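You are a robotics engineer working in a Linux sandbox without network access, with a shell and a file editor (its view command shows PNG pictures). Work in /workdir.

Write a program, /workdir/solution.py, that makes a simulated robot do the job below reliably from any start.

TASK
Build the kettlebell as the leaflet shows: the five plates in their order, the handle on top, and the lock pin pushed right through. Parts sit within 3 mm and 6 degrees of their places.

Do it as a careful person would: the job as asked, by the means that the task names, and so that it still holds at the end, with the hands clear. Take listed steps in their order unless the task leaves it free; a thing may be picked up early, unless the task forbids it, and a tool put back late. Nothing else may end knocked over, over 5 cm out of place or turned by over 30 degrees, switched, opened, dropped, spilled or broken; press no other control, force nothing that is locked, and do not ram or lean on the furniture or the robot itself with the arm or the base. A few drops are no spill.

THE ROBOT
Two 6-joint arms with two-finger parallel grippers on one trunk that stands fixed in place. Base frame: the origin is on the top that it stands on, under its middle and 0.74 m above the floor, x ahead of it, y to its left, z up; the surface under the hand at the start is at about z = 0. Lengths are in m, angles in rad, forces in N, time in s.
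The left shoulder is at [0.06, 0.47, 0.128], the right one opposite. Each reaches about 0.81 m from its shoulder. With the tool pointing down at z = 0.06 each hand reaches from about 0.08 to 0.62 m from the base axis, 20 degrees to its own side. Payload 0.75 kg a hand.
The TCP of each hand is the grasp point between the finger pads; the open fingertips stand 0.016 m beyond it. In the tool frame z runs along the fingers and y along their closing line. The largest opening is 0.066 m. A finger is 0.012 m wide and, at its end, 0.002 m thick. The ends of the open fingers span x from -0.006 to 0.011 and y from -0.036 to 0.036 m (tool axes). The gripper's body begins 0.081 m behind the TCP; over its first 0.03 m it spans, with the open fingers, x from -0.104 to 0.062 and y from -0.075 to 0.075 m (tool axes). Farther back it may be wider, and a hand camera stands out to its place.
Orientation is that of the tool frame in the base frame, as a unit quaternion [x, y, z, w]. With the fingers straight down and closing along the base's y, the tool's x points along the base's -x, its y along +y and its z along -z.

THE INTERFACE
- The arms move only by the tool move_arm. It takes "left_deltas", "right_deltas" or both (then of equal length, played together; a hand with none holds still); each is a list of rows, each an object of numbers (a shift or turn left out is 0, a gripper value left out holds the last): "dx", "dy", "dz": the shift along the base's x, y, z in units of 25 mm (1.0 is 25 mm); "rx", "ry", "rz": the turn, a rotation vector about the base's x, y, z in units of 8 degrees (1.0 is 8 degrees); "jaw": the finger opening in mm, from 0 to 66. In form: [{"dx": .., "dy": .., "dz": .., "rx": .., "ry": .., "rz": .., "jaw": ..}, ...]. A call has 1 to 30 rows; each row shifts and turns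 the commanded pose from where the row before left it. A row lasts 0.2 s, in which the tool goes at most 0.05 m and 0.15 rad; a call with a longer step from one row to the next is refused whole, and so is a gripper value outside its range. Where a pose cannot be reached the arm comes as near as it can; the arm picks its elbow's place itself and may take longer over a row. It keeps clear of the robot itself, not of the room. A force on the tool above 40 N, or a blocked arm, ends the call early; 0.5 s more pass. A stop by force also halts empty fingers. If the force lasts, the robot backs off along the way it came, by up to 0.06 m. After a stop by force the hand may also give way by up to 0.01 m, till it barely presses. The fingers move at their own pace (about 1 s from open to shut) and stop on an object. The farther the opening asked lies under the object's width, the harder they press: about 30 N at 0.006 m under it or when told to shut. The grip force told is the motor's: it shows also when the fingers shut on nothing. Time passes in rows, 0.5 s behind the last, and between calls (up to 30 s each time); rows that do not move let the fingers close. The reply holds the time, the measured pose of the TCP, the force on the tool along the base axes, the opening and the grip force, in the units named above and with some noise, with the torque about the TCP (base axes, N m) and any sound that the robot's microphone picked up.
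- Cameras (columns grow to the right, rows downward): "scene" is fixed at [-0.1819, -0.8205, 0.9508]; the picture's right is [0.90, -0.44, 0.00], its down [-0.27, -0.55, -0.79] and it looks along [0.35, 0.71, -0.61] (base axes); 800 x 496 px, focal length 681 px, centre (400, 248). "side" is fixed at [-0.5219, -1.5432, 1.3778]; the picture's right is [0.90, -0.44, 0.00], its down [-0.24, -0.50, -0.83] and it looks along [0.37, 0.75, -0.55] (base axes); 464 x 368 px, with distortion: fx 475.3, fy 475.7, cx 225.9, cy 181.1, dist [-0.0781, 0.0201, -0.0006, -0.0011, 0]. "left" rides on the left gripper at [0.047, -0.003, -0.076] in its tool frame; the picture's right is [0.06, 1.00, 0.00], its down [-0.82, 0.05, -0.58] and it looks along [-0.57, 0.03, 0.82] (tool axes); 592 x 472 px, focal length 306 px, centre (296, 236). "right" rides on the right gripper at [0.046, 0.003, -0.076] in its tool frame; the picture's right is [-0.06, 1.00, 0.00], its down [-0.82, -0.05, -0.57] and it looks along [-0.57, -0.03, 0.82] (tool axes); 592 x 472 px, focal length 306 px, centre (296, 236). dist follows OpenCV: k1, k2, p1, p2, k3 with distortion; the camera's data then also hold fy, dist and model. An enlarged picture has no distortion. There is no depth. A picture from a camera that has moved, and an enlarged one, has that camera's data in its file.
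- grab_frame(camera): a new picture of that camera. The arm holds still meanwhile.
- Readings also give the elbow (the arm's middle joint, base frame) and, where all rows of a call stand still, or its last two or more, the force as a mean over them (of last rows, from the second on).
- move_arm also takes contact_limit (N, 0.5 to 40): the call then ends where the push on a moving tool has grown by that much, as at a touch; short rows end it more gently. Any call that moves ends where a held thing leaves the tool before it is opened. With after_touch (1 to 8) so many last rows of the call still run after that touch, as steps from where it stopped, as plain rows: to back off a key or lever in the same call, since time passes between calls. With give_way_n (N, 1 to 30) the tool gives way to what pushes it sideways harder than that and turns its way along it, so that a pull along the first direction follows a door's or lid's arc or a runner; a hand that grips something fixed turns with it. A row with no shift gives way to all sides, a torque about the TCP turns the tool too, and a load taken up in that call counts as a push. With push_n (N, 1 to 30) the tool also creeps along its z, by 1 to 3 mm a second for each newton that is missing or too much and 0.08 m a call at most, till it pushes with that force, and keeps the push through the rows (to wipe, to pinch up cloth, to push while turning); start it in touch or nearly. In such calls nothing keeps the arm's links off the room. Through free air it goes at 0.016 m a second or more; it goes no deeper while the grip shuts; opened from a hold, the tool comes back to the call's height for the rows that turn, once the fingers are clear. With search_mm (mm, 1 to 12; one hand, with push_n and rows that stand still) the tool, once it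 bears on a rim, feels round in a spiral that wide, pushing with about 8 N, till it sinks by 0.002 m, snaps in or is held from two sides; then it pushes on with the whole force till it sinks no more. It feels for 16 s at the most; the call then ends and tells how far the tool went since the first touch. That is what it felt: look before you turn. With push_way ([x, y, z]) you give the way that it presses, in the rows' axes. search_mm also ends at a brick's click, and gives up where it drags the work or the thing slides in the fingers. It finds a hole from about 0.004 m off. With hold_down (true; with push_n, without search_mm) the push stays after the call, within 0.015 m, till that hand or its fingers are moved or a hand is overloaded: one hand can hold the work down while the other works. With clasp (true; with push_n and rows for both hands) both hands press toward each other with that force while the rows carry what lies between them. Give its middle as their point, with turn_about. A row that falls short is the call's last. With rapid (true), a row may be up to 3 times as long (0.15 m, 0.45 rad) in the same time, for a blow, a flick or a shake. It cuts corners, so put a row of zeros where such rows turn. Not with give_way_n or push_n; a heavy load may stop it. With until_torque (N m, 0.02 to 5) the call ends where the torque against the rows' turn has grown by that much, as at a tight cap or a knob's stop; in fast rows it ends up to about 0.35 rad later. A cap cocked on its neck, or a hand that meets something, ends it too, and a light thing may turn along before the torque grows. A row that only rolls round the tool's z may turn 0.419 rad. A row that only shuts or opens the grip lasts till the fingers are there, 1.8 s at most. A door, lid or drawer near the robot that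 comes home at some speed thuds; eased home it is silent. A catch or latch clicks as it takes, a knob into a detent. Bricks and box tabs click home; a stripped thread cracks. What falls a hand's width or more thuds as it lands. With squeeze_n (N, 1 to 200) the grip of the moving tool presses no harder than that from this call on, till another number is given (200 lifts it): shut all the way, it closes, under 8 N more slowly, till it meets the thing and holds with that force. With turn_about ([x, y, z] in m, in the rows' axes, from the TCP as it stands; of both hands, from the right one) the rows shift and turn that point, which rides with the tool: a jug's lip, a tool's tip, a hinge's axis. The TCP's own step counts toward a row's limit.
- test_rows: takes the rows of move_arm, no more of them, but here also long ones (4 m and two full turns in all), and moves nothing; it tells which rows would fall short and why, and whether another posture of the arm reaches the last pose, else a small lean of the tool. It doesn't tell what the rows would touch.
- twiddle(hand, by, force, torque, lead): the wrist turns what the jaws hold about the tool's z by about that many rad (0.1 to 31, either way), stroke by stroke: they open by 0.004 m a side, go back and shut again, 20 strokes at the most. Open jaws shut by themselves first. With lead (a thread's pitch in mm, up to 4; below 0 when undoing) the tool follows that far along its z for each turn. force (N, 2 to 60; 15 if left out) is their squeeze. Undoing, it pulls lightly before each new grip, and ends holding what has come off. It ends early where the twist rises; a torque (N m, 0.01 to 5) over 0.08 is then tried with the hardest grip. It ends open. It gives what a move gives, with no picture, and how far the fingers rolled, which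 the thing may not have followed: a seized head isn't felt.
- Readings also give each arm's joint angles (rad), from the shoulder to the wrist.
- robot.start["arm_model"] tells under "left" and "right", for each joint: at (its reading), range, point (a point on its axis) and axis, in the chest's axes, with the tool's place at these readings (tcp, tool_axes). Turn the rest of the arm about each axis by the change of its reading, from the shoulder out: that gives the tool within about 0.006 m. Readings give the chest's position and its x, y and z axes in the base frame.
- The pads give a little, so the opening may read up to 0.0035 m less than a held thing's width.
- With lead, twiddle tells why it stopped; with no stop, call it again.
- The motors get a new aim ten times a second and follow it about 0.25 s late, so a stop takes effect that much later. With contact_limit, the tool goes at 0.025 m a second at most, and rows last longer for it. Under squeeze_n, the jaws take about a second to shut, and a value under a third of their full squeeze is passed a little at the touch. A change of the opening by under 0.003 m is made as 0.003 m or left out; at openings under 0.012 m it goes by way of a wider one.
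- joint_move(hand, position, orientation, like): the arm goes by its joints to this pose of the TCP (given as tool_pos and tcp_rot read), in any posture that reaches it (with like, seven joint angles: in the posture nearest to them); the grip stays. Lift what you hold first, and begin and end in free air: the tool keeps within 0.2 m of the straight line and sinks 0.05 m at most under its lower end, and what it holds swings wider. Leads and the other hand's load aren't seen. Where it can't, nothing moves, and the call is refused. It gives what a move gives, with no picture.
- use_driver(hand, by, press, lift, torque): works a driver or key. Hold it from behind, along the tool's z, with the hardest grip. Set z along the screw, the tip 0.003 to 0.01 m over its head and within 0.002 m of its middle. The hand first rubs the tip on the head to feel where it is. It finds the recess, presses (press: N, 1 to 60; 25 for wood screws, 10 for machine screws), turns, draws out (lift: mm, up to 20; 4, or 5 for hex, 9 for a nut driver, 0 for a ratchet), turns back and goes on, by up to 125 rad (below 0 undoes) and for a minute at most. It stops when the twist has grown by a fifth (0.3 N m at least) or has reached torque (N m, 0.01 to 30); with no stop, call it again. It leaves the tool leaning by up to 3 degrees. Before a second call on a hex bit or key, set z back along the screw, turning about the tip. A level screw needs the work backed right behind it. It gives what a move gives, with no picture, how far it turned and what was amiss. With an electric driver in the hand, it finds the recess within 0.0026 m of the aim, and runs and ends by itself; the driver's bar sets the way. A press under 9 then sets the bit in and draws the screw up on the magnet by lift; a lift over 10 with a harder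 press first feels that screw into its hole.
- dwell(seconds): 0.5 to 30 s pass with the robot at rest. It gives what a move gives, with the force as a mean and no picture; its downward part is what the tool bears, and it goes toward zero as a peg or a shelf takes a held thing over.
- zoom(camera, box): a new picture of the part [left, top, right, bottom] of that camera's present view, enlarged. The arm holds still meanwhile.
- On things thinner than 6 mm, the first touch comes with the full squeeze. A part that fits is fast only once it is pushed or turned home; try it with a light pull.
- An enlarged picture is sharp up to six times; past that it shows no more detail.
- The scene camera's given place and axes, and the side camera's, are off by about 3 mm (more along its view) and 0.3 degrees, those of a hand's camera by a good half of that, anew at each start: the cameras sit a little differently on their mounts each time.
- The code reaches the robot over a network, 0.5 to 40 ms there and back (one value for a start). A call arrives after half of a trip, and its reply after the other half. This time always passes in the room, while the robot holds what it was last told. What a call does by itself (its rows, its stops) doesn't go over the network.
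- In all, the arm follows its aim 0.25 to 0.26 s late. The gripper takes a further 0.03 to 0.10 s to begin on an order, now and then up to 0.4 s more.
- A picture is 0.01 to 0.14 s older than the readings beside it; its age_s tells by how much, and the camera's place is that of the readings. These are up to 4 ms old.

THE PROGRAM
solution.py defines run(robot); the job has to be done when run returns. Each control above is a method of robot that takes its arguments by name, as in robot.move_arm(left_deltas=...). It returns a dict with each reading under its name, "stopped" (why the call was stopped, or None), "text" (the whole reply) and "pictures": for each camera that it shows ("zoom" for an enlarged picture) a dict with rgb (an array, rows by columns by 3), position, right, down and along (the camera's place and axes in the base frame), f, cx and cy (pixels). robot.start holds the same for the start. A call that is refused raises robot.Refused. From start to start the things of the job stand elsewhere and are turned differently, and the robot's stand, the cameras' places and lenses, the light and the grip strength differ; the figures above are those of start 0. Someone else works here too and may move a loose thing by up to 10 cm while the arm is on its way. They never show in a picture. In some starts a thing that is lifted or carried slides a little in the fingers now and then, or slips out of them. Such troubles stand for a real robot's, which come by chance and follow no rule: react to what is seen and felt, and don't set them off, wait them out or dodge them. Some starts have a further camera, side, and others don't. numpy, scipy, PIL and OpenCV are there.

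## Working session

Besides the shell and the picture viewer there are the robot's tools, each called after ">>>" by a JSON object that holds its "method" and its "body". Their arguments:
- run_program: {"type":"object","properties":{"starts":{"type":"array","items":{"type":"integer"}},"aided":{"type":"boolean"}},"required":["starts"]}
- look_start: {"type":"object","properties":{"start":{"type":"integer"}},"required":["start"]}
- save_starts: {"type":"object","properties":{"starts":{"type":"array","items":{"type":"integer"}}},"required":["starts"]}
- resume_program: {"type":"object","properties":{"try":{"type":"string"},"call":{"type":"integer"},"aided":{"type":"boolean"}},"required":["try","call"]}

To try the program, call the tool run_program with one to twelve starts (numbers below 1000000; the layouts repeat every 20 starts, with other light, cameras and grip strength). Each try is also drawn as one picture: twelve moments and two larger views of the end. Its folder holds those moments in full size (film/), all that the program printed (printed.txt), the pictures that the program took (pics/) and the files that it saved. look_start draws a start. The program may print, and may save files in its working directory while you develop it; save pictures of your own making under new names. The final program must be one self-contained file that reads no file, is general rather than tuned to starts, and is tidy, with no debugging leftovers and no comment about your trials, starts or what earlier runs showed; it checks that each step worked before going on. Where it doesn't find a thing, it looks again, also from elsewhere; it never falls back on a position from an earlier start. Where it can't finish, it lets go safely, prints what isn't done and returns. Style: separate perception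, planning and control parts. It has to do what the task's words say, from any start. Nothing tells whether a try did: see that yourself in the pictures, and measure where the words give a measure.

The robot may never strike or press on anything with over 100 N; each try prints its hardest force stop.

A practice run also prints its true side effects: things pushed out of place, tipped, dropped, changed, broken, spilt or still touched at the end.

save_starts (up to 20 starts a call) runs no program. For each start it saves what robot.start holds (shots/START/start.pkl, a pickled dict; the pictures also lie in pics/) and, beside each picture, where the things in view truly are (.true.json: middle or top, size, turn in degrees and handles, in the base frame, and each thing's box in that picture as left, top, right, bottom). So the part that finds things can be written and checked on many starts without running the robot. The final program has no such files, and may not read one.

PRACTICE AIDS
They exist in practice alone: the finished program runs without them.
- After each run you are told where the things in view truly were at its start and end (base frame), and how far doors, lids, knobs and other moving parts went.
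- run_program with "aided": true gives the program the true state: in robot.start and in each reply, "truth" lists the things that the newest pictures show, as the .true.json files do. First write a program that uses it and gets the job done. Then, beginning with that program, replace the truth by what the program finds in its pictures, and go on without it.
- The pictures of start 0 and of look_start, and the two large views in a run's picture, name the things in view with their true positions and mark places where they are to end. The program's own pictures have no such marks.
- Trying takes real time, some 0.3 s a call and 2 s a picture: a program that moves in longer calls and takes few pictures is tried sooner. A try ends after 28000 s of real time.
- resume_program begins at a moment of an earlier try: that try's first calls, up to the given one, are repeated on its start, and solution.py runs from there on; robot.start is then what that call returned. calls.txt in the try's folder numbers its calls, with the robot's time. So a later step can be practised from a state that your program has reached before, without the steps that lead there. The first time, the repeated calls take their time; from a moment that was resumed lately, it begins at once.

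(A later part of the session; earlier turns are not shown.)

```bash
cd /workdir; cat src/g_arm.py src/h_bench.py
```

```text
# ----------------------------------------------------------------------------------------------
# Control: one arm
# ----------------------------------------------------------------------------------------------

class Setback(Exception):
    """A step didn't work; a fresh look and another try may mend it."""


def row_for(step):
    values = np.r_[step[:3] / (25 * MM), step[3:] / (8 * DEG)]
    return dict(zip(("dx", "dy", "dz", "rx", "ry", "rz"), map(float, values)))


class Arm:
    """Moves one arm along joint readings, making up for the sag and the friction of its joints."""

    SAG = np.array([0, -14, -5, 0, -2, 0]) * 1e-3  # rad by which the command has to lead against gravity

    def __init__(self, robot, hand, on_reply):
        self.robot, self.hand, self.on_reply, start = robot, hand, on_reply, robot.start
        chest = pose(start["chest position"], Rotation.from_matrix(np.array(start["chest axes"]).T).as_matrix())
        self.chain = Chain(start["arm_model"][hand], chest)
        self.take(start)
        self.lens = View(start["pictures"][hand])
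        self.chain.mount = inv(self.chain.linkage(self.q)[0]) @ self.lens.frame
        self.command, self.sag, self.drag = self.q + self.SAG, self.SAG, np.zeros(6)
        self.load = None

    def take(self, reply):
        """Takes in the readings. The tool's pose is read more finely than the joints are."""
        def reading(name):
            return np.array(reply[f"{self.hand}_{name}"])
        joints = reading("joint angles")[self.chain.used]
        finer = self.chain.solve(pose(reading("tool_pos"), Rotation.from_quat(reading("tcp_rot")).as_matrix()), joints)
        self.q = finer if finer is not None and np.abs(finer - joints).max() < 0.03 else joints
        self.force, self.opening = reading("contact_force"), float(reading("grip_width"))

    @property
    def tool(self):
        return self.chain.true_tool(self.q)

    @property
    def held(self):
        """The load, in the base frame."""
        return Thing(self.load.kind, self.tool @ self.load.frame)

    @property
    def friction(self):
        """The angles by which moving joints trail their commands."""
        moment = self.chain.moment(self.q, MASSES[self.load.kind] if self.load else 0.0)
        return np.array([2.5, 10 + 14 * moment, 7.5, 3, 4.5, 2]) * 1e-3

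    @property
    def bodies(self):
        return arm_bodies(self.chain, self.q, self.opening)

    def send(self, rows, **options):
        reply = self.robot.move_arm(**{f"{self.hand}_deltas": rows}, **options)
        self.on_reply(reply)
        if reply["stopped"]: log('    STOP', self.hand, reply["t"], reply["stopped"], self.force, self.opening)  # dev
        if 'ound' in reply["text"] or 'hear' in reply["text"]: log('    TEXT', [l for l in reply["text"].split('\n') if 'ound' in l or 'hear' in l])  # dev
        return reply["stopped"]

    def commands_for(self, path):
        """The joint commands that lead through a path, each within one row's step of the last."""
        commands, drag, friction = [self.command], self.drag, self.friction
        for before, after in zip([self.q, *path], path):
            drag = np.clip(drag + 10 * (after - before), -friction, friction)
            goal = after + self.sag + drag
            distance, angle = gap_between(*(self.chain.linkage(q)[0] for q in (commands[-1], goal)))
            commands += list(np.linspace(commands[-1], goal, 2 + int(max(distance / 0.04, angle / 0.12)))[1:])
        return commands

    def follow(self, path, touching=False, **options):
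        """Goes through the joint readings, one a row. Gives why it was stopped, or None."""
        commands, before, stopped = self.commands_for(path), self.q, None
        tools = [self.chain.linkage(q)[0] for q in commands]
        rows = [row_for(step_between(start, end)) for start, end in zip(tools, tools[1:])]
        for first in range(0, len(rows), 30):
            stopped = stopped or self.send(rows[first:first + 30], **options)
        self.command = commands[-1]
        if stopped:
            log('      at', self.q * 57.3, 'to', path[-1] * 57.3, 'n', len(rows), [np.round((c - self.q) * 57.3, 1) for c in commands[:9:2]])  # dev
            self.command = self.q if "measured" in stopped else self.nearest_command(commands)
        moved = self.q - before if len(path) < 2 or stopped else path[-1] - path[-2]
        self.drag = np.where(np.abs(moved) > 2e-3, np.sign(moved) * self.friction,
                             np.clip(self.command - self.q - self.sag, -self.friction, self.friction))
        if not stopped and not touching:
            self.sag = np.clip(self.command - self.q - self.drag, self.SAG - 0.04, self.SAG + 0.04)
            self.command = self.q + self.sag + self.drag
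        if self.load is not None and self.opening < WIDTHS[self.load.kind] - 8 * MM:
            kind, self.load = self.load.kind, None
            raise Setback(f"the {kind} part slipped out of the {self.hand} hand")
        return stopped

    def nearest_command(self, commands):
        """A stop leaves the command on the rows' line, as far along as the tool got."""
        line = through(self.chain, commands, 0.5 * MM)
        here = self.chain.linkage(self.q)[0][:3, 3]
        return min(line, key=lambda q: np.linalg.norm(self.chain.linkage(q)[0][:3, 3] - here))

    def travel(self, corners):
        """Goes through free air, starting and ending gently."""
        dense = through(self.chain, [self.q, *corners], 2 * MM)
        count = 3 + len(dense) // 11
        shares = np.sin(np.linspace(0, np.pi / 2, count + 1)[1:]) ** 2
        return self.follow(dense[np.round(shares * (len(dense) - 1)).astype(int)])

    def glide(self, tool, spacing=10 * MM, **options):
        """Takes the tool straight to a pose. Gives why it didn't get there, or None."""
        path = straight(self.chain, self.tool, tool, self.q, spacing)
        return "out of reach" if path is None else self.follow(path[1:], **options)

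    def grip(self):
        self.send([{"jaw": 0.0}])

    def open_to(self, opening):
        if abs(self.opening - opening) > 3 * MM:
            self.send([{"jaw": float(opening / MM)}])

    def box_round(self, points):
        """The part of this hand's picture that shows these points."""
        pixels, size = self.lens.pixels(apply(inv(self.chain.true_camera(self.q)), points)), self.lens.size
        half = size / 2 * np.clip(((np.ptp(pixels, axis=0) + 24) / size).max(), 1 / 6, 1)
        middle = np.clip((pixels.min(axis=0) + pixels.max(axis=0)) / 2, half, size - half)
        return [int(value) for value in np.r_[middle - half, middle + half]]

    def look(self, points=None):
        """A picture of this hand's camera, enlarged on some points if given, placed where the camera truly is."""
        if points is None:
            view = View(self.robot.grab_frame(camera=self.hand)["pictures"][self.hand])
        else:
            view = View(self.robot.zoom(camera=self.hand, box=self.box_round(points))["pictures"]["zoom"])
        view.frame, view.blockers = self.chain.true_camera(self.q), [(finger_shape(self.opening), self.tool)]
        return view


# ----------------------------------------------------------------------------------------------
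# Control: both arms at the table, getting about and looking
# ----------------------------------------------------------------------------------------------

REST = np.array([0.25, -0.45, 1.7, 0.0, 1.7, 0.0])
CLOSE_LOOK = 8 * MM


class Bench:
    """Takes the arms round each other and the things, and keeps the inventory up to date."""

    def __init__(self, robot):
        self.robot = robot
        self.arms = {hand: Arm(robot, hand, self.take) for hand in ("left", "right")}
        self.chains = {hand: arm.chain for hand, arm in self.arms.items()}
        self.stock = Inventory([chain.shoulder for chain in self.chains.values()])
        self.scene_error = np.zeros(3)

    @property
    def seat(self):
        """The seat of the next part."""
        return seat_for(len(self.stock.built), self.stock.base.frame)

    def take(self, reply):
        for arm in self.arms.values():
            arm.take(reply)

    def other(self, arm):
        return self.arms["right" if arm.hand == "left" else "left"]

    def nearest_first(self, place):
        return sorted(self.arms.values(), key=lambda arm: np.linalg.norm(arm.chain.shoulder - place))

    def space(self, arm, extra=()):
        other = self.other(arm)
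        obstacles = [*self.stock.bodies(), *other.bodies, *([other.held.body] if other.load else []), *extra]
        return Space(arm.chain, obstacles, arm.opening, arm.load)

    def go(self, arm, goals):
        """Travels to the first of some postures to which there is a free way."""
        for _ in range(3):
            space = self.space(arm)
            way = next(filter(None, (space.route(arm.q, q) for q in goals if q is not None)), None)
            if way is None:
                raise Setback(f"the {arm.hand} arm finds no free way")
            if not arm.travel(way):
                return
            if np.linalg.norm(arm.force) > 15:
                break
        raise Setback(f"the {arm.hand} arm was stopped on its way")

    def park(self, *arms):
        for arm in sorted(arms or self.arms.values(), key=lambda arm: -arm.tool[2, 3]):
            if np.abs(arm.q - REST).max() > 0.1:
                self.go(arm, [REST])

    def look(self, arm, points=None):
        view = arm.look(points)
        view.blockers += self.other(arm).bodies
        return view

    def look_from_afar(self):
        view = View(self.robot.grab_frame(camera="scene")["pictures"]["scene"])
        view.frame = shifted(view.frame, -self.scene_error)
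        view.blockers = [body for arm in self.arms.values() for body in arm.bodies]
        return view

    def aim(self, arm, points, distances, elevation, blockers, keep_clear=()):
        """Takes a free hand's camera to where it sees some points. Tells if it got there."""
        if arm.load is not None:
            return False
        space = self.space(arm, keep_clear)
        for q in best_vantages(space, points, blockers, distances, elevation)[:5]:
            if self.space(arm).route(arm.q, q):
                self.go(arm, [q])
                return True
        return False

    def look_at(self, place, distances=(0.27, 0.34)):
        """A view down on a place from the nearer hand that gets there, or None."""
        points = place + circle(Z * 15 * MM, Z, 30 * MM, 8)
        for arm in self.nearest_first(place):
            self.park(self.other(arm))
            if self.aim(arm, points, distances, 75 * DEG, [thing.body for thing in self.stock.kettlebell]):
                return self.look(arm)
        return None

    def look_from_the_side(self, points):
        """Views of some points on the kettlebell, one from each free hand."""
        views = []
        for arm in self.arms.values():
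            self.park(self.other(arm))
            if self.aim(arm, points, (0.26, 0.32), 35 * DEG, self.stock.bodies()):
                views.append(self.look(arm))
        return views

    def sweep(self, near):
        """Views of the whole table: from afar, then from the hands, beginning near a place."""
        self.park()
        yield self.look_from_afar()
        places = [np.array([x, y, 0]) for x in (0.1, 0.28, 0.46) for y in (-0.36, -0.12, 0.12, 0.36)]
        for place in [near * (1, 1, 0), *sorted(places, key=lambda place: np.linalg.norm(place - near))]:
            view = self.look_at(place, (0.38, 0.45))
            if view:
                yield view

    def find_base(self):
        for view in self.sweep(X * 0.3):
            guesses = candidates("base", np.eye(4), view, self.stock.bodies())
            fits = list(filter(None, (sight_base(view, guess, []) for guess in guesses)))
            if fits:
                frame = max(fits, key=lambda fit: fit.merit).frame
                return Thing("base", standing(*frame[:2, 3], heading(frame)))
        raise Setback("the kettlebell's base is nowhere to be seen")

    def take_bearings(self):
        """Finds the base, learns each arm's errors from views of it, and then finds the other things."""
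        stock, chains, sightings = self.stock, list(self.chains.values()), []
        stock.base, stock.loose = None, []
        stock.base = base = self.find_base()
        stock.loose = [Thing("fence", pose(X * (base.place[0] + 0.14)))]
        for arm in self.arms.values():
            self.park(self.other(arm))
            choice = vantages(self.space(arm), apply(base.frame, Z * 0.04), (0.2, 0.26, 0.33, 0.4))
            for q in most_varied(choice, 7) if choice else ():
                if self.space(arm).route(arm.q, q):
                    self.go(arm, [q])
                    sightings.append(Sighting(arm.chain, self.look(arm), arm.q))
                    sightings[-1].measure(base.frame)
                    base.frame = calibrate(chains, sightings, base.frame)
        for sighting in sightings:
            sighting.measure(base.frame)
        base.frame = calibrate(chains, sightings, base.frame)
        if any(sum(s.chain is chain and s.seen is not None for s in sightings) < 3 for chain in chains):
            raise Setback("the hands' cameras don't show the base well enough")
        self.park()
        scene = self.look_from_afar()
        fit = refine("base", base.frame, scene, slack=np.r_[[20 * MM] * 3, [0.2 * DEG] * 3], off_by=30 * MM)
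        if fit:
            self.scene_error += fit.frame[:3, 3] - base.place
            scene.frame = shifted(scene.frame, base.place - fit.frame[:3, 3])
        stock.loose = []
        for view in [scene] + [sighting.calibrated_view() for sighting in sightings]:
            stock.update(view)
        if not stock.of_kind("leaflet"):
            stock.loose.append(Thing("fence", pose(X * (base.place[0] + 0.29))))
        log('bearings', six(base.frame), self.scene_error * 1000, [(t.kind, six(t.frame)[[0, 1, 2, 5]], np.round(t.doubt * 1000)) for t in stock.loose])  # dev

    def find_kettlebell(self):
        """Looks where the kettlebell stands now: it may have been pushed or moved."""
        stock = self.stock
        for view in self.sweep(stock.base.place):
            base = sight_kettlebell([view], stock.kettlebell, [])
            if base is None:
                continue
            known = stock.base.frame
            stock.move_kettlebell(base)
            views = self.look_from_the_side(apply(base, part_skin("base")))
            base = sight_kettlebell(views, stock.kettlebell, []) if views else None
            moved = base is not None and np.any(np.array(gap_between(known, base)) > (1.5 * MM, 1 * DEG))
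            stock.move_kettlebell(base if moved else known)
            if base is not None:
                return views
        raise Setback("the kettlebell is nowhere to be seen")

    def find(self, kind, near):
        """The loose parts of a kind, each looked at from close by."""
        stock, views = self.stock, self.sweep(near)
        for looks in itertools.count():
            for thing in stock.of_kind(kind):
                if thing.doubt > CLOSE_LOOK and thing in stock.loose:
                    self.inspect(thing)
            if stock.of_kind(kind) and (not stock.lacks(kind) or looks > 4):
                return stock.of_kind(kind)
            view = next(views, None)
            if view is None:
                raise Setback(f"the {kind} part is nowhere to be seen")
            dump('update', view, stock)  # dev
            stock.update(view)
            log('  sweep', [(t.kind, six(t.frame)) for t in self.stock.of_kind(kind)])  # dev

    def inspect(self, thing):
        view = self.look_at(thing.place)
        if view:
            dump('inspect', view, self.stock, thing)  # dev
            self.stock.update(view, thing)
            log('  inspect', thing.kind, six(thing.frame), [(six(t.frame), np.round(t.doubt * 1000)) for t in self.stock.of_kind(thing.kind)])  # dev

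    def post_watch(self, arm, seat):
        """Brings the free hand's camera to where it sees the other hand put a part on its seat."""
        watcher, grasp = self.other(arm), inv(arm.load.frame)
        watcher.open_to(OPEN)
        tools = (seat.before(seat.depth) @ grasp, seat.frame @ grasp, seat.frame @ grasp @ pose(-Z * RETREAT))
        postures = [q for q in (arm.chain.reach(tool) for tool in tools) if q is not None]
        working = [body for q in postures for body in arm_bodies(arm.chain, q, OPEN)]
        points = apply(seat.before(seat.depth), key_points(arm.load.kind))
        blockers = arm_bodies(arm.chain, postures[0], arm.opening) + [t.body for t in self.stock.built]
        self.aim(watcher, points, (0.26, 0.32, 0.38), 24 * DEG, blockers, working)

    def expect(self, thing, slack):
        """Where to seek a part, and the slack of that pose: in its hole the pin can only slide."""
        seat = self.seat
        if thing.kind == "pin" and seat.guides(thing.frame):
            on_axis = seat.nearest("pin", thing.frame).before(seat.remaining(thing.frame))
            return on_axis, np.r_[0.7 * MM + 5 * MM * np.abs(seat.way), [0.5 * DEG] * 3]
        return thing.frame, slack

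    def sight(self, thing, view, anchored=True, tool=None):
        """A part's pose as one view shows it, or None; if anchored, against the kettlebell in that view."""
        stock, spread = self.stock, np.diag(ARM_SLACK ** 2)
        others = [other for other in stock.kettlebell + stock.loose if other is not thing]
        dump('sight', thing, view, stock.kettlebell, others, anchored, tool, self.expect(thing, GRIP_SLACK))  # dev
        if anchored:
            fit = sight_anchor(stock.anchor, view, [t.body for t in (thing, *others) if t is not stock.anchor])
            log('      anchor %.2f %d' % (fit.support, fit.count), st6(step_between(stock.anchor.frame, fit.frame)))  # dev
            if fit.total > 120 and fit.support < 0.35:
                raise Setback("the kettlebell isn't where it was")
            view, spread = realigned(view, stock.anchor, fit, thing.place)
        fit = sight_part(thing.kind, *self.expect(thing, GRIP_SLACK), view, [other.body for other in others], tool)
        if fit:
            fit.spread = fit.spread + spread + np.diag(SHAPE_ERROR ** 2)
        log('      sight', thing.kind, fit and '%.2f %d %s sd %s' % (fit.support, fit.count, st6(step_between(thing.frame, fit.frame)), st6(np.sqrt(np.diag(fit.spread)))))  # dev
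        return fit

    def gauge(self, thing, arm, watched=True):
        """The pose of a part in or just before a hand, from its own camera and the watching one; or None."""
        tool = arm.tool if arm.load else None
        fits = [self.sight(thing, self.look(arm), watched, tool)]
        if watched:
            thing.frame = fits[0].frame if fits[0] else thing.frame
            points = np.vstack([apply(t.frame, part_skin(t.kind)) for t in (thing, self.stock.anchor)])
            fits.append(self.sight(thing, self.look(self.other(arm), points), True, tool))
        return blend(fits)

    def seek_on_way(self, kind, views):
        """Enters and gives a part that the views show somewhere on the post or in the hole, if there is one."""
        seat, stock = self.seat, self.stock
        stock.loose = [thing for thing in stock.loose if not seat.guides(thing.frame)]
        trials = [[self.sight(Thing(kind, seat.before(up)), view) for view in views]
                  for up in np.arange(0, seat.depth, 6 * MM)]
        frame = blend(max(trials, key=lambda fits: sum(fit.merit for fit in fits if fit)))
        if frame is None:
            return None
        stock.loose.append(Thing(kind, frame))
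        return stock.loose[-1]
```

```bash
cd /workdir; cat src/i_job.py; cat dev/drops.py dev/dump.py dev/lib.py dev/ed.py dev/tplan.py
```

```text
# ----------------------------------------------------------------------------------------------
# Control: the job
# ----------------------------------------------------------------------------------------------

TRIES_PER_PART, MOVES_PER_TRY = 12, 5
# For each look on the way to a grasp: by how much the part may be off, and the distances to go on to.
CLOSING_IN = (((12 * MM, 12 * DEG), (45 * MM, 28 * MM)), ((12 * MM, 12 * DEG), (14 * MM, 5 * MM, 0)),
              ((4 * MM, 8 * DEG), ()))
SIDE_STEPS = np.array([(0, 0), (0, 0), (0, 0), (1.2, 0), (-1.2, 0), (0, 1.2), (0, -1.2)]) * MM
CATCH_FORCE, HOME_FORCE = 7, 20  # N: a part has met something; the pin is pushed home


class Builder:
    """Puts the parts on, one after the other."""

    def __init__(self, robot):
        self.bench = Bench(robot)
        self.stock = self.bench.stock
        self.mishaps = (Setback, robot.Refused, np.linalg.LinAlgError)
        self.worker, self.last_seen = None, X * 0.3

    @property
    def kind(self):
        return ORDER[len(self.stock.built)]

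    @property
    def seat(self):
        return self.bench.seat

    def build(self):
        self.persist(self.bench.take_bearings, self.clear_hands)
        for step in range(len(ORDER)):
            log('STEP', step, ORDER[step])  # dev
            self.persist(functools.partial(self.add_part, step), self.recover)
        self.persist(self.bench.park, self.clear_hands)

    def persist(self, action, remedy):
        for attempt in range(TRIES_PER_PART):
            try:
                if attempt:
                    remedy()
                return action()
            except self.mishaps as mishap:
                print(f"Setback: {mishap}.")
                log(f"SETBACK: {mishap}.")  # dev
                reason = str(mishap)
        raise Setback(reason)

    def add_part(self, step):
        for _ in range(MOVES_PER_TRY):
            if len(self.stock.built) == step:
                self.carry_out(self.plan(self.bench.find(self.kind, self.last_seen)))
        if len(self.stock.built) == step:
            raise Setback(f"the {self.kind} part doesn't get within reach of its seat")

    def plan(self, things):
        """The best move for one of some alike parts. One that has fallen onto something comes first."""
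        bench = self.bench
        parked = {hand: arm_bodies(bench.other(arm).chain, REST, OPEN) for hand, arm in bench.arms.items()}
        strays = [thing for thing in things if thing.place[2] > 4 * MM]
        for choice in (strays, [thing for thing in things if thing not in strays]):
            for planner in (plan_transfer, plan_relay, plan_drag):
                plans = [planner(bench.chains, {hand: self.stock.bodies(thing) + parked[hand] for hand in parked},
                                 thing, self.seat) for thing in choice]
                if any(plans):
                    return min(filter(None, plans), key=lambda plan: plan.cost)
        for thing in things:
            thing.doubt = np.inf
        raise Setback(f"no hand can take the {self.kind} part as it lies")

    def carry_out(self, plan):
        log('  plan', plan.hand, round(plan.cost, 2), 'source', six(plan.source), 'grasp', six(plan.grasp), 'seat', plan.seat and six(plan.seat.frame), 'pull', plan.pull)  # dev
        arm = self.worker = self.bench.arms[plan.hand]
        source = self.close_in(arm, plan)
        if source is None:
            return
        self.grip(arm, plan.thing, source)
        if plan.pull is not None:
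            arm.glide(shifted(arm.tool, plan.pull), 5 * MM, touching=True)
            self.release(arm)
        elif self.seat.guides(source):
            self.fit(arm, self.seat.nearest(self.kind, source))
        else:
            arm.glide(shifted(arm.tool, Z * LIFT))
            self.gauge_load(arm, watched=False)
            if plan.seat.depth > 0:
                self.fit(arm, self.carry(arm, [self.seat]))
            else:
                self.set_down(arm, [plan.seat])

    def close_in(self, arm, plan):
        """Brings the open fingers round a part, looking at each stage. Gives its pose; None calls for a new plan."""
        bench, thing, source = self.bench, plan.thing, plan.source

        def tool(back):
            return source @ plan.grasp @ pose(-Z * back)

        thing.doubt = np.inf
        bench.park(bench.other(arm))
        arm.open_to(opening_for(thing.kind))
        bench.go(arm, [arm.chain.reach(tool(APPROACH))])
        for tolerance, stages in CLOSING_IN:
            guess, slack = bench.expect(Thing(thing.kind, source), 2 * GRIP_SLACK)
            view = bench.look(arm)  # dev
            dump('hover', thing.kind, guess, view, self.stock.bodies(thing), slack)  # dev
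            fit = refine(thing.kind, guess, view, self.stock.bodies(thing), slack, 8 * MM)
            log('    hover', fit and (st6(step_between(source, fit.frame)), round(fit.support, 2), fit.count))  # dev
            if fit is None:
                raise Setback(f"the {thing.kind} part isn't where it was")
            if np.any(np.array(gap_between(fit.frame, source)) > tolerance):
                arm.glide(tool(APPROACH))
                thing.frame, thing.doubt = fit.frame, 0.0
                return None
            source = fit.frame
            for back in stages:
                if arm.glide(tool(back), 5 * MM, contact_limit=25) and back > 5 * MM:
                    raise Setback(f"the {arm.hand} hand met something on its way to the {thing.kind} part")
                log('    down', round(back * 1000), st6(step_between(tool(back), arm.tool)), arm.force)  # dev
        if (inv(tool(0)) @ arm.tool)[2, 3] < -1.5 * MM:
            arm.glide(tool(0), contact_limit=15)
        return source

    def grip(self, arm, thing, source):
        arm.grip()
        log('    grip', arm.opening, arm.force)  # dev
        if not -5 * MM < arm.opening - WIDTHS[thing.kind] < 3 * MM:
            raise Setback(f"the {arm.hand} hand didn't get hold of the {thing.kind} part")
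        self.stock.loose.remove(thing)
        arm.load = Thing(thing.kind, inv(arm.tool) @ source)

    def gauge_load(self, arm, watched):
        """Corrects the load's pose in the hand by sight. Tells if it showed."""
        frame = self.bench.gauge(arm.held, arm, watched)
        log('    gauge', None if frame is None else st6(step_between(arm.held.frame, frame)))  # dev
        if frame is not None:
            arm.load.frame = inv(arm.tool) @ frame
        return frame is not None

    def carry(self, arm, seats):
        """Brings the load to the entrance of the first of some seats that this grasp serves for."""
        kind, bench = arm.load.kind, self.bench
        space = Space(arm.chain, self.stock.bodies() + bench.other(arm).bodies, opening_for(kind))
        for seat in seats:
            cost, seat = best_seat(space, kind, seat, inv(arm.load.frame))
            if np.isfinite(cost):
                bench.go(arm, [arm.chain.reach(seat.entrance @ inv(arm.load.frame))])
                return seat
        raise Setback(f"the {kind} part can't be put down as it is held")

    def fit(self, arm, seat):
        """Puts the load on its seat, lets go and checks that it sits there."""
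        self.bench.post_watch(arm, seat)
        self.insert(arm, seat)
        thing = self.release(arm)
        if not self.accept(thing, self.bench.gauge(thing, arm)):
            raise Setback(f"the {thing.kind} part doesn't sit right")

    def accept(self, thing, frame):
        """Enters a loose part as built if the pose in which it was seen is home. Tells if it is."""
        if frame is None:
            return False
        log('  SEATED', thing.kind, st6(step_between(self.seat.nearest(thing.kind, frame).frame, frame)))  # dev
        if not self.seat.holds(thing.kind, frame):
            return False
        self.stock.build_in(thing, self.seat.nearest(thing.kind, frame).frame)
        return True

    def insert(self, arm, seat):
        """Lines the load up by sight and slides it home; where it catches, draws back and tries again."""
        sideways = np.array([axis for axis in seat.frame[:3, :3].T if abs(axis @ seat.way) < 0.5])
        for side_step in SIDE_STEPS:
            if not (seat.guides(arm.held.frame) or self.gauge_load(arm, watched=True)):
                raise Setback(f"the {arm.load.kind} part doesn't show in the hand")
            if self.slide(arm, replace(seat, frame=shifted(seat.frame, side_step @ sideways))):
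                return
            self.withdraw(arm, seat)
        raise Setback(f"the {arm.load.kind} part doesn't go on")

    def withdraw(self, arm, seat):
        back = seat.remaining(seat.entrance) - seat.remaining(arm.held.frame)
        arm.glide(shifted(arm.tool, -seat.way * back), 4 * MM)

    def slide(self, arm, seat):
        """Moves the load along the seat's way in short steps till something resists. Tells if it is home."""
        aim, free = seat.remaining(arm.held.frame), []
        while aim > -12 * MM:
            clear, before = aim - seat.depth, seat.remaining(arm.held.frame)
            aim -= 4 * MM if clear > -14 * MM or aim < 14 * MM else 10 * MM
            stopped = arm.glide(seat.before(aim) @ inv(arm.load.frame), 3 * MM, touching=clear < 6 * MM)
            if 4 * MM < clear <= 8 * MM:
                self.gauge_load(arm, watched=seat.depth > 0)
            resistance = -arm.force @ seat.way
            log('    in', round(aim * 1000), round((aim - seat.depth) * 1000), st6(step_between(seat.before(aim), arm.held.frame)), arm.force, arm.opening)  # dev
            limit = HOME_FORCE if seat.way[2] > -0.5 and aim < 20 * MM else CATCH_FORCE
            caught = len(free) >= 2 and clear < 4 * MM and resistance > np.median(free[-4:]) + limit
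            rests = aim < -6 * MM and before - 0.7 * MM < seat.remaining(arm.held.frame) < 0.7 * MM
            if stopped or caught or rests:
                break
            free.append(resistance)
        return seat.remaining(arm.held.frame) < 2.5 * MM

    def release(self, arm):
        """Eases off, opens the fingers and draws them back. Gives the part, entered as a loose one."""
        arm.glide(arm.tool, touching=True)
        thing, arm.load = replace(arm.held, doubt=np.inf), None
        self.stock.loose.append(thing)
        self.last_seen = thing.place
        arm.open_to(opening_for(thing.kind))
        arm.glide(arm.tool @ pose(-Z * RETREAT), 5 * MM)
        return thing

    def set_down(self, arm, seats):
        self.slide(arm, self.carry(arm, seats))
        self.release(arm)

    def put_aside(self, arm):
        """Sets the load down on a free place: as it should lie or, failing that, as it is held."""
        self.gauge_load(arm, watched=False)
        held = arm.held
        as_held = pose(rotation=held.frame[:3, :3])
        rests = (table_stance(held.kind), shifted(as_held, -Z * lowest(held.kind, as_held)))
        spares = [spare_seats(held.kind, rest, held.place, self.stock.bodies()) for rest in rests]
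        self.set_down(arm, (seat for seats in spares for seat in itertools.islice(seats, 150)))

    def back_off(self):
        """Draws both hands, and what they hold, away from everything."""
        for arm in self.bench.arms.values():
            if arm.load is None:
                arm.open_to(min(OPEN, arm.opening + 22 * MM))
                if self.bench.space(arm).gap(arm.q) < FREE_GAP:
                    arm.glide(arm.tool @ pose(-Z * RETREAT), 5 * MM)
            elif self.seat.guides(arm.held.frame):
                self.withdraw(arm, self.seat)
        self.bench.park()

    def clear_hands(self):
        self.back_off()
        for arm in self.bench.arms.values():
            if arm.load is not None:
                self.put_aside(arm)
        self.bench.park()

    def recover(self):
        """Empties the hands and looks afresh at the kettlebell, and for the part: it may have fallen, even home."""
        bench, stock, kind = self.bench, self.stock, self.kind
        if self.worker:
            self.last_seen, self.worker = self.worker.tool[:3, 3], None
        self.back_off()
        views, stock.tumbled = bench.find_kettlebell(), kind
        if any(arm.load for arm in bench.arms.values()):
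            return self.clear_hands()
        thing = bench.seek_on_way(kind, views)
        if thing:
            return self.accept(thing, thing.frame)
        for view in views:
            dump('update', view, stock)  # dev
            stock.update(view)
        log('  recover', six(stock.base.frame), [(six(t.frame), np.round(t.doubt * 1000)) for t in stock.of_kind(kind)])  # dev


def run(robot):
    LOG.append(open('out.txt', 'w', buffering=1))  # dev
    builder = Builder(robot)
    try:
        builder.build()
        print("The kettlebell is built.")
    except Setback as setback:
        missing = ", ".join(ORDER[len(builder.stock.built):]) or "none"
        print(f"Not done: {setback}. Parts still missing: {missing}.")
        try:
            builder.persist(builder.clear_hands, builder.back_off)
        except Setback as further:
            print(f"The hands aren't clear: {further}.")
import random
_send, _run = Arm.send, run
PLAN = {}


def send(self, rows, **options):
    if self.load is not None and "jaw" not in rows[0]:
        b = PLAN["builder"]
        step = len(b.stock.built)
        mode = PLAN.get(step)
        held = self.held
        seat = b.seat
        travelling = len(rows) > 8
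        over = np.linalg.norm(np.cross(held.place - seat.frame[:3, 3], seat.way)) < 0.01
        depth = seat.depth - seat.remaining(held.frame)
        k = None
        if mode == "travel" and travelling:
            k = RNG.randrange(len(rows) // 3, len(rows))
        elif mode == "above" and over and not travelling and depth > -RNG.uniform(0, 0.025):
            k = 0
        elif mode == "on" and over and depth > RNG.uniform(0.002, 0.6 * seat.depth):
            k = 0
        if k is not None:
            PLAN.pop(step)
            if k:
                _send(self, rows[:k], **options)
            log("FORCED DROP", mode, held.kind, six(self.held.frame))
            print("FORCED DROP", mode, held.kind)
            _send(self, [{"jaw": float(min(66, self.opening / MM + 14))}])
            _send(self, [{"jaw": 0.0}])
            if self.opening > 0.01:
                log("   caught again")
            return "slipped"
    return _send(self, rows, **options)


Arm.send = send
_init = Builder.__init__


def init(self, robot):
    global RNG
    _init(self, robot)
    RNG = random.Random(int(np.asarray(robot.start["pictures"]["scene"]["rgb"]).sum()))
    PLAN["builder"] = self
    for step in DROP_STEPS():
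        PLAN[step] = RNG.choice(DROP_MODES)


Builder.__init__ = init
DROP_MODES = ["travel", "travel", "above", "on"]


def DROP_STEPS():
    return RNG.sample(range(5), 2) + [5, 6]
def plain(o):
    if isinstance(o, Thing): return {"_": "Thing", "kind": o.kind, "frame": o.frame, "doubt": o.doubt, "id": id(o)}
    if isinstance(o, View):
        return {"_": "View", "frame": o.frame, "f": o.f, "centre": o.centre, "blockers": plain(o.blockers),
                "png": cv2.imencode(".png", o.rgb.astype(np.uint8))[1]}
    if isinstance(o, Shape):
        return {"_": "Shape", "name": next((k for k, v in SHAPES.items() if v is o), None), "solids": [s.vertices for s in o.solids]}
    if isinstance(o, Inventory): return {"_": "Inventory", **{k: plain(v) for k, v in vars(o).items()}}
    if isinstance(o, (list, tuple)): return [plain(x) for x in o]
    return o


def dump(tag, *a):
    import pickle
    LOG.append(0)
    log("   dump %s_%03d" % (tag, len(LOG)))
    pickle.dump(plain(a), open("%s_%03d.pkl" % (tag, len(LOG)), "wb"))
import glob, json, pickle, sys, os
for _f in sorted(glob.glob('/workdir/src/*.py')): exec(compile(open(_f).read(),_f,'exec'))
sys.path.insert(0,'/workdir/dev')
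from mont import mont
np.set_printoptions(precision=2,suppress=True,linewidth=170)
def loadpic(path):
    d=json.load(open(path.replace('.png','.json'))); d={k:(np.array(v) if isinstance(v,list) else v) for k,v in d.items()}
    d['rgb']=cv2.imread(path)[:,:,::-1].copy(); return d
def draw(view,items,scale=1,gain=1.0,blockers=(),im=None):
    if im is None:
        im=(255*(view.rgb[:,:,::-1]/255)**gain).astype(np.uint8); im=cv2.resize(im,None,fx=scale,fy=scale,interpolation=cv2.INTER_CUBIC)
    for i,(s,T) in enumerate(items):
        o=outline_of(s,T,view,[x for j,x in enumerate(items) if j!=i]+list(blockers))
        for u in view.project(apply(T,o.points)): cv2.circle(im,(int((u[0]*scale-.5)*16),int((u[1]*scale-.5)*16)),14,(255,0,255),-1,cv2.LINE_AA,4)
    return im
def truth(i):
    T={}
    for f in glob.glob(f'/workdir/shots/{i%20}/pics/*.true.json'):
        for t in json.load(open(f))['things']: T[(t['name'],tuple(t['centre']))]=t
    return list(T.values())
def six(T): return np.r_[T[:3,3]*1000,np.degrees(rotvec(T))]
def tool_of(r,hand): return pose(r[hand+'_tool_pos'],Rotation.from_quat(r[hand+'_tcp_rot']).as_matrix())
def world_items(s):
    out=[]
    for t in truth(s):
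        n=t['name']; k=n.split()[0] if 'plate' in n else n.split()[-1]
        if k=='leaflet': continue
        if k=='pin': out.append([k,pose(t['centre'],turn(-Y*13*DEG))@pose((-0.017,0,0))]); continue
        out.append([k,standing(*t['centre'][:2],np.radians(t['yaw']))])
    return out
def hullmask(view,shape,T):
    m=np.zeros(view.rgb.shape[:2],np.uint8); ys,xs=np.mgrid[0:m.shape[0]:2,0:m.shape[1]:2]
    P=view.frame[:3,3]+view.rays(np.c_[xs.ravel(),ys.ravel()]+.5)
    return cv2.resize(hidden(view,P,[(shape,T)],0).reshape(xs.shape).astype(np.uint8),m.shape[::-1])
def unplain(o,memo):
    if isinstance(o,list): return [unplain(x,memo) for x in o]
    if isinstance(o,dict) and '_' in o:
        if o['_']=='Thing': return memo.setdefault(o['id'],Thing(o['kind'],o['frame'],o['doubt']))
        if o['_']=='Shape': return SHAPES[o['name']] if o['name'] else Shape([Solid(v) for v in o['solids']])
        if o['_']=='View':
            F=o['frame']; v=View(dict(right=F[:3,0],down=F[:3,1],along=F[:3,2],position=F[:3,3],f=o['f'],cx=o['centre'][0],cy=o['centre'][1],rgb=cv2.imdecode(o['png'],1)))
            v.blockers=[tuple(b) for b in unplain(o['blockers'],memo)]; return v
        if o['_']=='Inventory':
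            I=Inventory([])
            for k,v in o.items(): setattr(I,k,unplain(v,memo))
            return I
    return o
def undump(f): return unplain(pickle.load(open(f,'rb')),{})
def sub(f,a,b,n=1):
    f='/workdir/src/'+f if '/' not in f else f
    s=open(f).read(); assert s.count(a)>=1,(f,a); open(f,'w').write(s.replace(a,b) if n==0 else s.replace(a,b,n))
exec(open('/workdir/dev/lib.py').read())
import time
def layout(s):
    W=[Thing(k,T) for k,T in world_items(s)]
    W+=[Thing('leaflet',standing(*t['centre'][:2],np.radians(t['yaw']+90))@pose((-.096,0,0))) for t in truth(s) if t['name']=='leaflet']
    return W
def desc(p,chains):
    c=chains[p.hand]; q=c.reach(p.source@p.grasp)
    if p.pull is not None: return f'DRAG {p.hand[0]} {p.cost:.2f} {p.pull*1000} grasp {six(p.grasp)} e{q[2]/DEG:.0f}'
    q2=c.reach(p.seat.entrance@p.grasp)
    return ('' if p.seat.depth else f'RELAY{p.seat.frame[:2,3]} ')+f'{p.hand[0]} {p.cost:.2f} t{tilt_of(p.seat.frame@p.grasp@DOWN)/DEG:.0f} e{q[2]/DEG:.0f}/{q2[2]/DEG:.0f}'
def setup(s):
    st=pickle.load(open(f'shots/{s}/start.pkl','rb')); W=layout(s)
    chains={h:Chain(st['arm_model'][h],pose(st['chest position'])) for h in('left','right')}
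    base=[t for t in W if t.kind=='base'][0]
    fix=[Thing('trunk',np.eye(4))]+[Thing('pedestal',pose((.06,y,0))) for y in(.47,-.47)]+[Thing('cradle',pose(t.place*(1,1,0))) for t in W if t.kind=='pin']
    return W,chains,base,fix
def plan_for(things,W,fix,chains,seat):
    for planner in (plan_transfer,plan_relay,plan_drag):
        c=[]
        for t in things:
            ob=[o.body for o in W+fix if o is not t]
            obs={h:ob+arm_bodies(chains['left' if h=='right' else 'right'],REST,OPEN) for h in chains}
            c.append(planner(chains,obs,t,seat))
        if any(c): return min(filter(None,c),key=lambda p:p.cost)
if __name__=='__main__':
  for s in map(int,sys.argv[1:]):
    W,chains,base,fix=setup(s)
    line=f'{s} {base.place[:2]}'; t0=time.time()
    for step,k in enumerate(ORDER):
        seat=seat_for(step,base.frame)
        for move in range(4):
            things=[t for t in W if t.kind==k and t.place[2]<.02]
            t1=time.time(); p=plan_for(things,W,fix,chains,seat)
            if p is None: line+=f' | {k} NONE {things[0].place[:2]}'; things[0].frame=seat.frame; break
            line+=f' | {k[:2]} '+desc(p,chains)+(' %.0fs'%(time.time()-t1) if time.time()-t1>4 else '')
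            p.thing.frame=p.seat.frame if p.pull is None else shifted(p.thing.frame,p.pull)
            if p.pull is None and p.seat.depth>0: break
    print(line,'%.0fs'%(time.time()-t0),flush=True)
```

```bash
cd /workdir; cp /tmp/src_b/c_track.py src/c_track.py; diff src/c_track.py /tmp/src_025/c_track.py; grep -n "SETBACK\|recover\|inspect\|sweep\|STEP\|plan " runs/025_start12/out.txt | cut -c1-260 | head -70
```

```text
8c8
<     "teal": (-1.0, 0.55, 0.45), "yellow": (0.7, 0.3, -1.0), "red": (1.0, -0.55, -0.45),
---
>     "teal": (-1.0, 0.55, 0.45), "yellow": (0.55, 0.45, -1.0), "red": (1.0, -0.55, -0.45),
124,126d123
<     inner = np.roll(colours - colours.mean(axis=2, keepdims=True), 4, axis=1)
<     right_hue = np.einsum("nkc,nc->nk", unit(inner), unit(mixes)) > np.cos(30 * DEG)
<     peaks &= right_hue | (np.abs(mixes.sum(axis=1, keepdims=True)) > 0.5)
5:STEP 0 teal
6:  plan left 0.38 source [163.3  55.4   0.1  -0.2   0.  166.9] grasp [ -1.4   0.   19.7   0.  172.    0. ] seat [344.  130.3  22.    0.    0.  -90. ] pull None
63:STEP 1 yellow
64:   dump inspect_012
65:  inspect yellow [361.4 420.5   0.1   0.2   0.1  83.7] [(array([362.3, -16.7,   0.1,   0.1,   0.1,  78.1]), np.float64(8.0)), (array([358.6, 418.7,   0.7,   1.3,   1.2,  83.8]), np.float64(5.0))]
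66:  plan left 0.34 source [358.6 418.7   0.7   1.3   1.2  83.8] grasp [  0.   0.  19.   0. 180.   0.] seat [344.  130.3  35.    0.    0.  -90. ] pull None
137:SETBACK: the yellow part slipped out of the left hand.
226:  recover [344.  130.3   0.    0.    0.   90. ] [(array([362.3, -16.7,   0.1,   0.1,   0.1,  78.1]), np.float64(8.0)), (array([350.4,  24.6,  19. ,   7.7,  18. , -85.9]), np.float64(11.0))]
227:   dump inspect_055
228:  inspect yellow [350.4  24.6  19.    7.7  18.  -85.9] [(array([362.3, -16.7,   0.1,   0.1,   0.1,  78.1]), np.float64(8.0)), (array([470.3, 100.3,  37.8, -19.4,  32.5,  44.8]), np.float64(6.0))]
229:  plan left 1.1 source [ 470.3  100.3   37.8  -39.8  -23.8 -127.9] grasp [-35.   -2.   21.4   0.  179.8   9.4] seat None pull [-0.  0.  0.]
232:SETBACK: the yellow part isn't where it was.
321:  recover [344.  130.3   0.    0.    0.   90. ] [(array([492.6, 167. ,  36.3,  72.2,  26.2,  57.6]), np.float64(10.0)), (array([362.1, -16.5,   4.7,   7.9,   4.7,  78.9]), np.float64(5.0))]
322:   dump inspect_087
323:  inspect yellow [492.6 167.   36.3  72.2  26.2  57.6] [(array([362.1, -16.5,   4.7,   7.9,   4.7,  78.9]), np.float64(5.0)), (array([517.7, 147.7,   0.5,  -0.6,  -0.4,  40.2]), np.float64(5.0))]
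324:  plan left 1.05 source [362.1 -16.5   4.7   7.9   4.7  78.9] grasp [   5.3    0.    20.    -0.  -148.    -0. ] seat [344.  130.3  35.    0.    0.   90. ] pull None
403:STEP 2 red
404:  plan left 0.34 source [486.  356.8   0.2  -0.1  -0.1  30.5] grasp [  0.   0.  19.   0. 180.   0.] seat [344.  130.3  48.    0.    0.  -90. ] pull None
419:SETBACK: the red part slipped out of the left hand.
496:  recover [344.  130.3   0.    0.    0.   90. ] [(array([464.9, 347.3,  15.6,  -6.7,  11.7,  26.3]), np.float64(8.0))]
497:   dump inspect_131
498:  inspect red [464.9 347.3  15.6  -6.7  11.7  26.3] [(array([ 486.6,  356. ,    5.6,    4.1,  -16.6, -150.6]), np.float64(5.0))]
499:  plan left 1.06 source [ 486.6  356.     5.6    4.1  -16.6 -150.6] grasp [   6.4    0.    19.4   -0.  -140.    -0. ] seat [344.  130.3  48.    0.    0.   90. ] pull None
502:  plan left 0.34 source [484.3 357.5   0.6   0.1   0.3  28.5] grasp [  0.   0.  19.   0. 180.   0.] seat [344.  130.3  48.    0.    0.  -90. ] pull None
517:SETBACK: the red part slipped out of the left hand.
594:  recover [344.  130.3   0.    0.    0.   90. ] [(array([483.8, 357.9,   1.1,  -2.3,  -0.6,  28.6]), np.float64(9.0))]
595:   dump inspect_162
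596:  inspect red [483.8 357.9   1.1  -2.3  -0.6  28.6] [(array([477.2, 360.8,   9.1,  15.4,   6.3,  28.2]), np.float64(4.0))]
597:  plan left 0.36 source [477.2 360.8   9.1  15.4   6.3  28.2] grasp [  0.   0.  19.   0. 180.   0.] seat [344.  130.3  48.    0.    0.  -90. ] pull None
600:  plan left 0.36 source [479.9 360.2  -0.5  -0.3   0.2  29.1] grasp [  0.   0.  19.   0. 180.   0.] seat [344.  130.3  48.    0.    0.  -90. ] pull None
655:STEP 3 yellow
656:  plan left 1.05 source [ 517.7  147.7    0.5    0.5   -0.8 -139.8] grasp [-35.   -2.   21.4   0.  179.8   9.4] seat None pull [-0.  0.  0.]
669:   dump inspect_177
670:  inspect yellow [ 491.4  189.6    0.5    0.4   -0.2 -139. ] [(array([492.5, 189.2,   1.3,   1.3,  -0.5,  41.4]), np.float64(4.0))]
671:  plan left 0.38 source [ 492.5  189.2    1.3    0.7    1.6 -138.6] grasp [  0.   0.  19.   0. 180.   0.] seat [344.  130.3  61.    0.    0.  -90. ] pull None
689:SETBACK: the yellow part slipped out of the left hand.
754:  recover [344.  130.3   0.    0.    0.   90. ] [(array([421.7, 157.3,   2.3,  -3. ,   0.8, -91.1]), np.float64(8.0))]
755:  plan left 0.85 source [421.7 157.3   2.3  -3.    0.8 -91.1] grasp [ -2.6   2.1  22.5  -1.1 164.8  -8.6] seat None pull [0. 0. 0.]
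758:SETBACK: no hand can take the yellow part as it lies.
823:  recover [344.  130.3   0.    0.    0.   90. ] [(array([422.1, 157.3,   2.5,  -3.3,   1.1, -91.2]), np.float64(8.0))]
824:   dump inspect_227
825:  inspect yellow [422.1 157.3   2.5  -3.3   1.1 -91.2] [(array([418. , 143.6,   4.6,   3.2,   6.4,  88. ]), np.float64(5.0))]
826:  plan left 0.76 source [418.  143.6   4.6  -6.5   3.2 -91.8] grasp [  0.    2.   21.4   0.  179.8  -9.4] seat None pull [0. 0. 0.]
839:   dump inspect_231
840:  inspect yellow [437.3 148.2  -0.   -0.3   0.7 -92.9] [(array([437.7, 147.2,   4.4,   5.9,   7. ,  87. ]), np.float64(5.0))]
841:  plan left 0.37 source [437.7 147.2   4.4   5.9   7.   87. ] grasp [  0.   0.  19.   0. 180.   0.] seat [344.  130.3  61.    0.    0.  -90. ] pull None
896:STEP 4 teal
897:  plan left 0.35 source [ 257.6  313.     1.9    1.3    1.9 -107.5] grasp [  0.   0.  19.   0. 180.   0.] seat [344.  130.3  74.    0.    0.  -90. ] pull None
915:SETBACK: the teal part slipped out of the left hand.
962:  recover [344.  130.3   0.    0.    0.   90. ] [(array([252.9, 302.3,   3. ,   4.7,   2.4,  87.5]), np.float64(4.0))]
963:  plan left 0.36 source [252.9 302.3   3.   -2.4   4.7 -92.4] grasp [  0.   0.  19.   0. 180.   0.] seat [344.  130.3  74.    0.    0.  -90. ] pull None
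1013:STEP 5 handle
1014:   dump inspect_272
1015:  inspect handle [532.2  23.4   0.   -0.   -0.1 104.7] [(array([547.6,  18.3,   0.1,   0.2,   0.1,  85.1]), np.float64(5.0))]
1016:  plan left 2.5 source [547.6  18.3   0.1   0.2   0.1  85.1] grasp [   4.3    1.6  106.9  -24.  -114.3   41.6] seat [344.  130.3  87.    0.    0.   90. ] pull None
1070:STEP 6 pin
1071:   dump inspect_283
1072:  inspect pin [ 314.4 -199.1   16.6    1.4  -13.    12.5] [(array([ 314.1, -200.2,   16.6,   -0.2,  -13. ,   -2.2]), np.float64(5.0))]
1073:  plan right 0.47 source [ 314.1 -200.2   16.6   -0.2  -13.    -2.2] grasp [-21.8   0.    6.9   0.  140.    0. ] seat [316.  130.2 101.   30.    0.    0. ] pull None
1089:SETBACK: the right arm finds no free way.
1112:   dump inspect_290
1113:  inspect pin [321.6   1.6  11.5   0.    6.2   0.2] [(array([323.1,   1.2,  12.2,   1.6,   7.9,   0.9]), np.float64(5.0))]
1114:  plan left 0.37 source [323.1   1.2  12.2   1.6   7.9   0.9] grasp [ -21.8    0.     6.9 -169.1    0.   -61.6] seat [316.  130.2 101.   15.    0.    0. ] pull None
```

```bash
cd /workdir; cat dev/tinv.py dev/tsight.py dev/tseat.py dev/cmps.py; ls runs | tail -12; ls runs/025_start12 | head -150 | tr '\n' ' '
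```

```text
exec(open('/workdir/dev/lib.py').read())
import time
class R: pass
def mkview(d):
    F=d['frame']; return View(dict(right=F[:3,0],down=F[:3,1],along=F[:3,2],position=F[:3,3],f=d['f'],cx=d['centre'][0],cy=d['centre'][1],rgb=d['rgb']))
def truth_all(s):
    W=[Thing(k,T) for k,T in world_items(s)]
    W+=[Thing('leaflet',standing(*t['centre'][:2],np.radians(t['yaw']+90))@pose((-.096,0,0))) for t in truth(s) if t['name']=='leaflet']
    return W
def report(I,W):
    out=[]
    for t in I.loose:
        c=[w for w in W if w.kind==t.kind]
        if not c: out.append(f'{t.kind[:3]}?{t.place[:2]}'); continue
        w=min(c,key=lambda w:np.linalg.norm(w.place-t.place)); d,a=gap_between(most_alike(t.kind,t.frame,w.frame),w.frame)
        out.append(f'{t.kind[:3]} {d*1000:.0f}/{a/DEG:.0f}')
    return ' | '.join(out)
def load(s):
    D=pickle.load(open(f'runs/012_start{s}/views.pkl','rb')); sc=pickle.load(open(f'runs/012_start{s}/scene.pkl','rb'))[0]
    r=R(); r.start=pickle.load(open(f'shots/{s}/start.pkl','rb')); arms=[Arm(r,h) for h in('left','right')]
    for a,q,e in zip(arms,sc['q'],D['errors']): a.q=q; a.chain.errors=e
    scene=mkview(sc); scene.blockers=[b for a in arms for b in a.bodies]
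    V=[]
    for d in D['views']:
        v=mkview(d); v.blockers=[(finger_shape(OPEN),d['tool'])]+arms[1-d['arm']].bodies; V.append(v)
    return D,arms,scene,V
if __name__=='__main__':
  for s in map(int,sys.argv[1:]):
    D,arms,scene,V=load(s); W=truth_all(s)
    I=Inventory([a.chain.shoulder for a in arms]); I.base=Thing('base',D['base'])
    t=time.time(); I.update(scene); print(s,'scene',report(I,W),'%.1fs'%(time.time()-t))
    for v in V:
        t=time.time(); I.update(v); print('    ',report(I,W),'%.1fs'%(time.time()-t))
"""Replays dumped sights; prints support and step from the guess."""
import sys
SRC=sys.argv[1]
exec(open('/workdir/dev/lib.py').read().replace('/workdir/src/',SRC+'/'))
out={}
for f in sorted(glob.glob(sys.argv[2])):
    thing,view,kb,others,anch,tool,exp=undump(f)
    if tool is None and thing.doubt==0: continue
    fit=refine(thing.kind,exp[0],view,[o.body for o in others],exp[1],4*MM)
    out[f]=(thing.kind,view.f,fit and (fit.support,fit.count,fit.frame))
pickle.dump(out,open(sys.argv[3],'wb'))
"""Replays dumped sights of parts that have just been let go on their seats."""
import sys
SRC=sys.argv[1]
exec(open('/workdir/dev/lib.py').read().replace('/workdir/src/',SRC+'/'))
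rows=[]
for f in sorted(glob.glob(sys.argv[2])):
    thing,view,kb,others,anch,tool,exp=undump(f)
    if tool is not None or thing.doubt==0 or not anch: continue
    A=next((t for t in kb if t.kind=='handle'),kb[0])
    a=sight_anchor(A,view,[t.body for t in [thing]+others if t is not A]); zoom=view.f>330; view,sp=realigned(view,A,a,thing.place)
    seat=seat_for(len(kb)-1,kb[0].frame).nearest(thing.kind,thing.frame)
    fit=sight_part(thing.kind,*exp,view,[o.body for o in others],None)
    if fit is None: print(f,'none'); continue
    e=st6(step_between(seat.frame,fit.frame)); rows.append((zoom,np.linalg.norm(e[:3]),abs(e[2]),fit.support,a.support,a.count))
    if np.linalg.norm(e[:3])>1.8: print(f,thing.kind,zoom,'anchor %.2f %d part %.2f %d'%(a.support,a.count,fit.support,fit.count),e)
rows=np.array(rows,float)
for z in (0,1): print(z,(rows[:,0]==z).sum(),rows[rows[:,0]==z].mean(axis=0)[1:])
exec(open('/workdir/dev/lib.py').read())
A,B=(pickle.load(open(f,'rb')) for f in sys.argv[1:3])
for k in ('teal','yellow','red','handle','pin'):
    for zoom in (0,1):
        fs=[f for f in A if A[f][0]==k and (A[f][1]>330)==zoom]
        both=[f for f in fs if A[f][2] and B[f][2]]
        if both: print(k,zoom,len(fs),len(both),'support %.3f %.3f'%tuple(np.mean([X_[f][2][0] for f in both]) for X_ in (A,B)),'min %.2f %.2f'%tuple(np.min([X_[f][2][0] for f in both]) for X_ in (A,B)),'median shift %.2f'%np.median([gap_between(A[f][2][2],B[f][2][2])[0]*1000 for f in both]))
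        for f in fs:
            a,b=A[f][2],B[f][2]
            if bool(a)!=bool(b) or (a and gap_between(a[2],b[2])[0]>1.5*MM): print('   ',f,a and a[:2],b and b[:2],a and b and st6(step_between(a[2],b[2])))
021_start6
022_start8
023_start0
023_start15
023_start4
023_start7
024_start0
024_start12
024_start7
025_start0
025_start12
025_start7
calls.txt film film.png hover_002.pkl hover_003.pkl hover_004.pkl hover_013.pkl hover_014.pkl hover_015.pkl hover_056.pkl hover_088.pkl hover_089.pkl hover_090.pkl hover_102.pkl hover_103.pkl hover_104.pkl hover_132.pkl hover_133.pkl hover_134.pkl hover_135.pkl hover_163.pkl hover_164.pkl hover_165.pkl hover_166.pkl hover_174.pkl hover_175.pkl hover_176.pkl hover_178.pkl hover_179.pkl hover_180.pkl hover_204.pkl hover_228.pkl hover_229.pkl hover_230.pkl hover_232.pkl hover_233.pkl hover_234.pkl hover_242.pkl hover_243.pkl hover_244.pkl hover_262.pkl hover_263.pkl hover_264.pkl hover_273.pkl hover_274.pkl hover_275.pkl hover_284.pkl hover_285.pkl hover_286.pkl hover_291.pkl hover_292.pkl hover_293.pkl inspect_012.pkl inspect_055.pkl inspect_087.pkl inspect_131.pkl inspect_162.pkl inspect_177.pkl inspect_227.pkl inspect_231.pkl inspect_272.pkl inspect_283.pkl inspect_290.pkl out.txt pics printed.txt sight_005.pkl sight_006.pkl sight_007.pkl sight_008.pkl sight_009.pkl sight_010.pkl sight_011.pkl sight_016.pkl sight_017.pkl sight_018.pkl sight_019.pkl sight_020.pkl sight_021.pkl sight_022.pkl sight_023.pkl sight_024.pkl sight_025.pkl sight_026.pkl sight_027.pkl sight_028.pkl sight_029.pkl sight_030.pkl sight_031.pkl sight_032.pkl sight_033.pkl sight_034.pkl sight_035.pkl sight_036.pkl sight_037.pkl sight_038.pkl sight_039.pkl sight_040.pkl sight_041.pkl sight_042.pkl sight_043.pkl sight_044.pkl sight_045.pkl sight_046.pkl sight_047.pkl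 sight_048.pkl sight_049.pkl sight_050.pkl sight_051.pkl sight_052.pkl sight_057.pkl sight_058.pkl sight_059.pkl sight_060.pkl sight_061.pkl sight_062.pkl sight_063.pkl sight_064.pkl sight_065.pkl sight_066.pkl sight_067.pkl sight_068.pkl sight_069.pkl sight_070.pkl sight_071.pkl sight_072.pkl sight_073.pkl sight_074.pkl sight_075.pkl sight_076.pkl sight_077.pkl sight_078.pkl sight_079.pkl sight_080.pkl sight_081.pkl sight_082.pkl sight_083.pkl sight_084.pkl sight_091.pkl sight_092.pkl sight_093.pkl sight_094.pkl sight_095.pkl sight_096.pkl sight_097.pkl sight_098.pkl sight_099.pkl sight_100.pkl sight_101.pkl sight_105.pkl 
```

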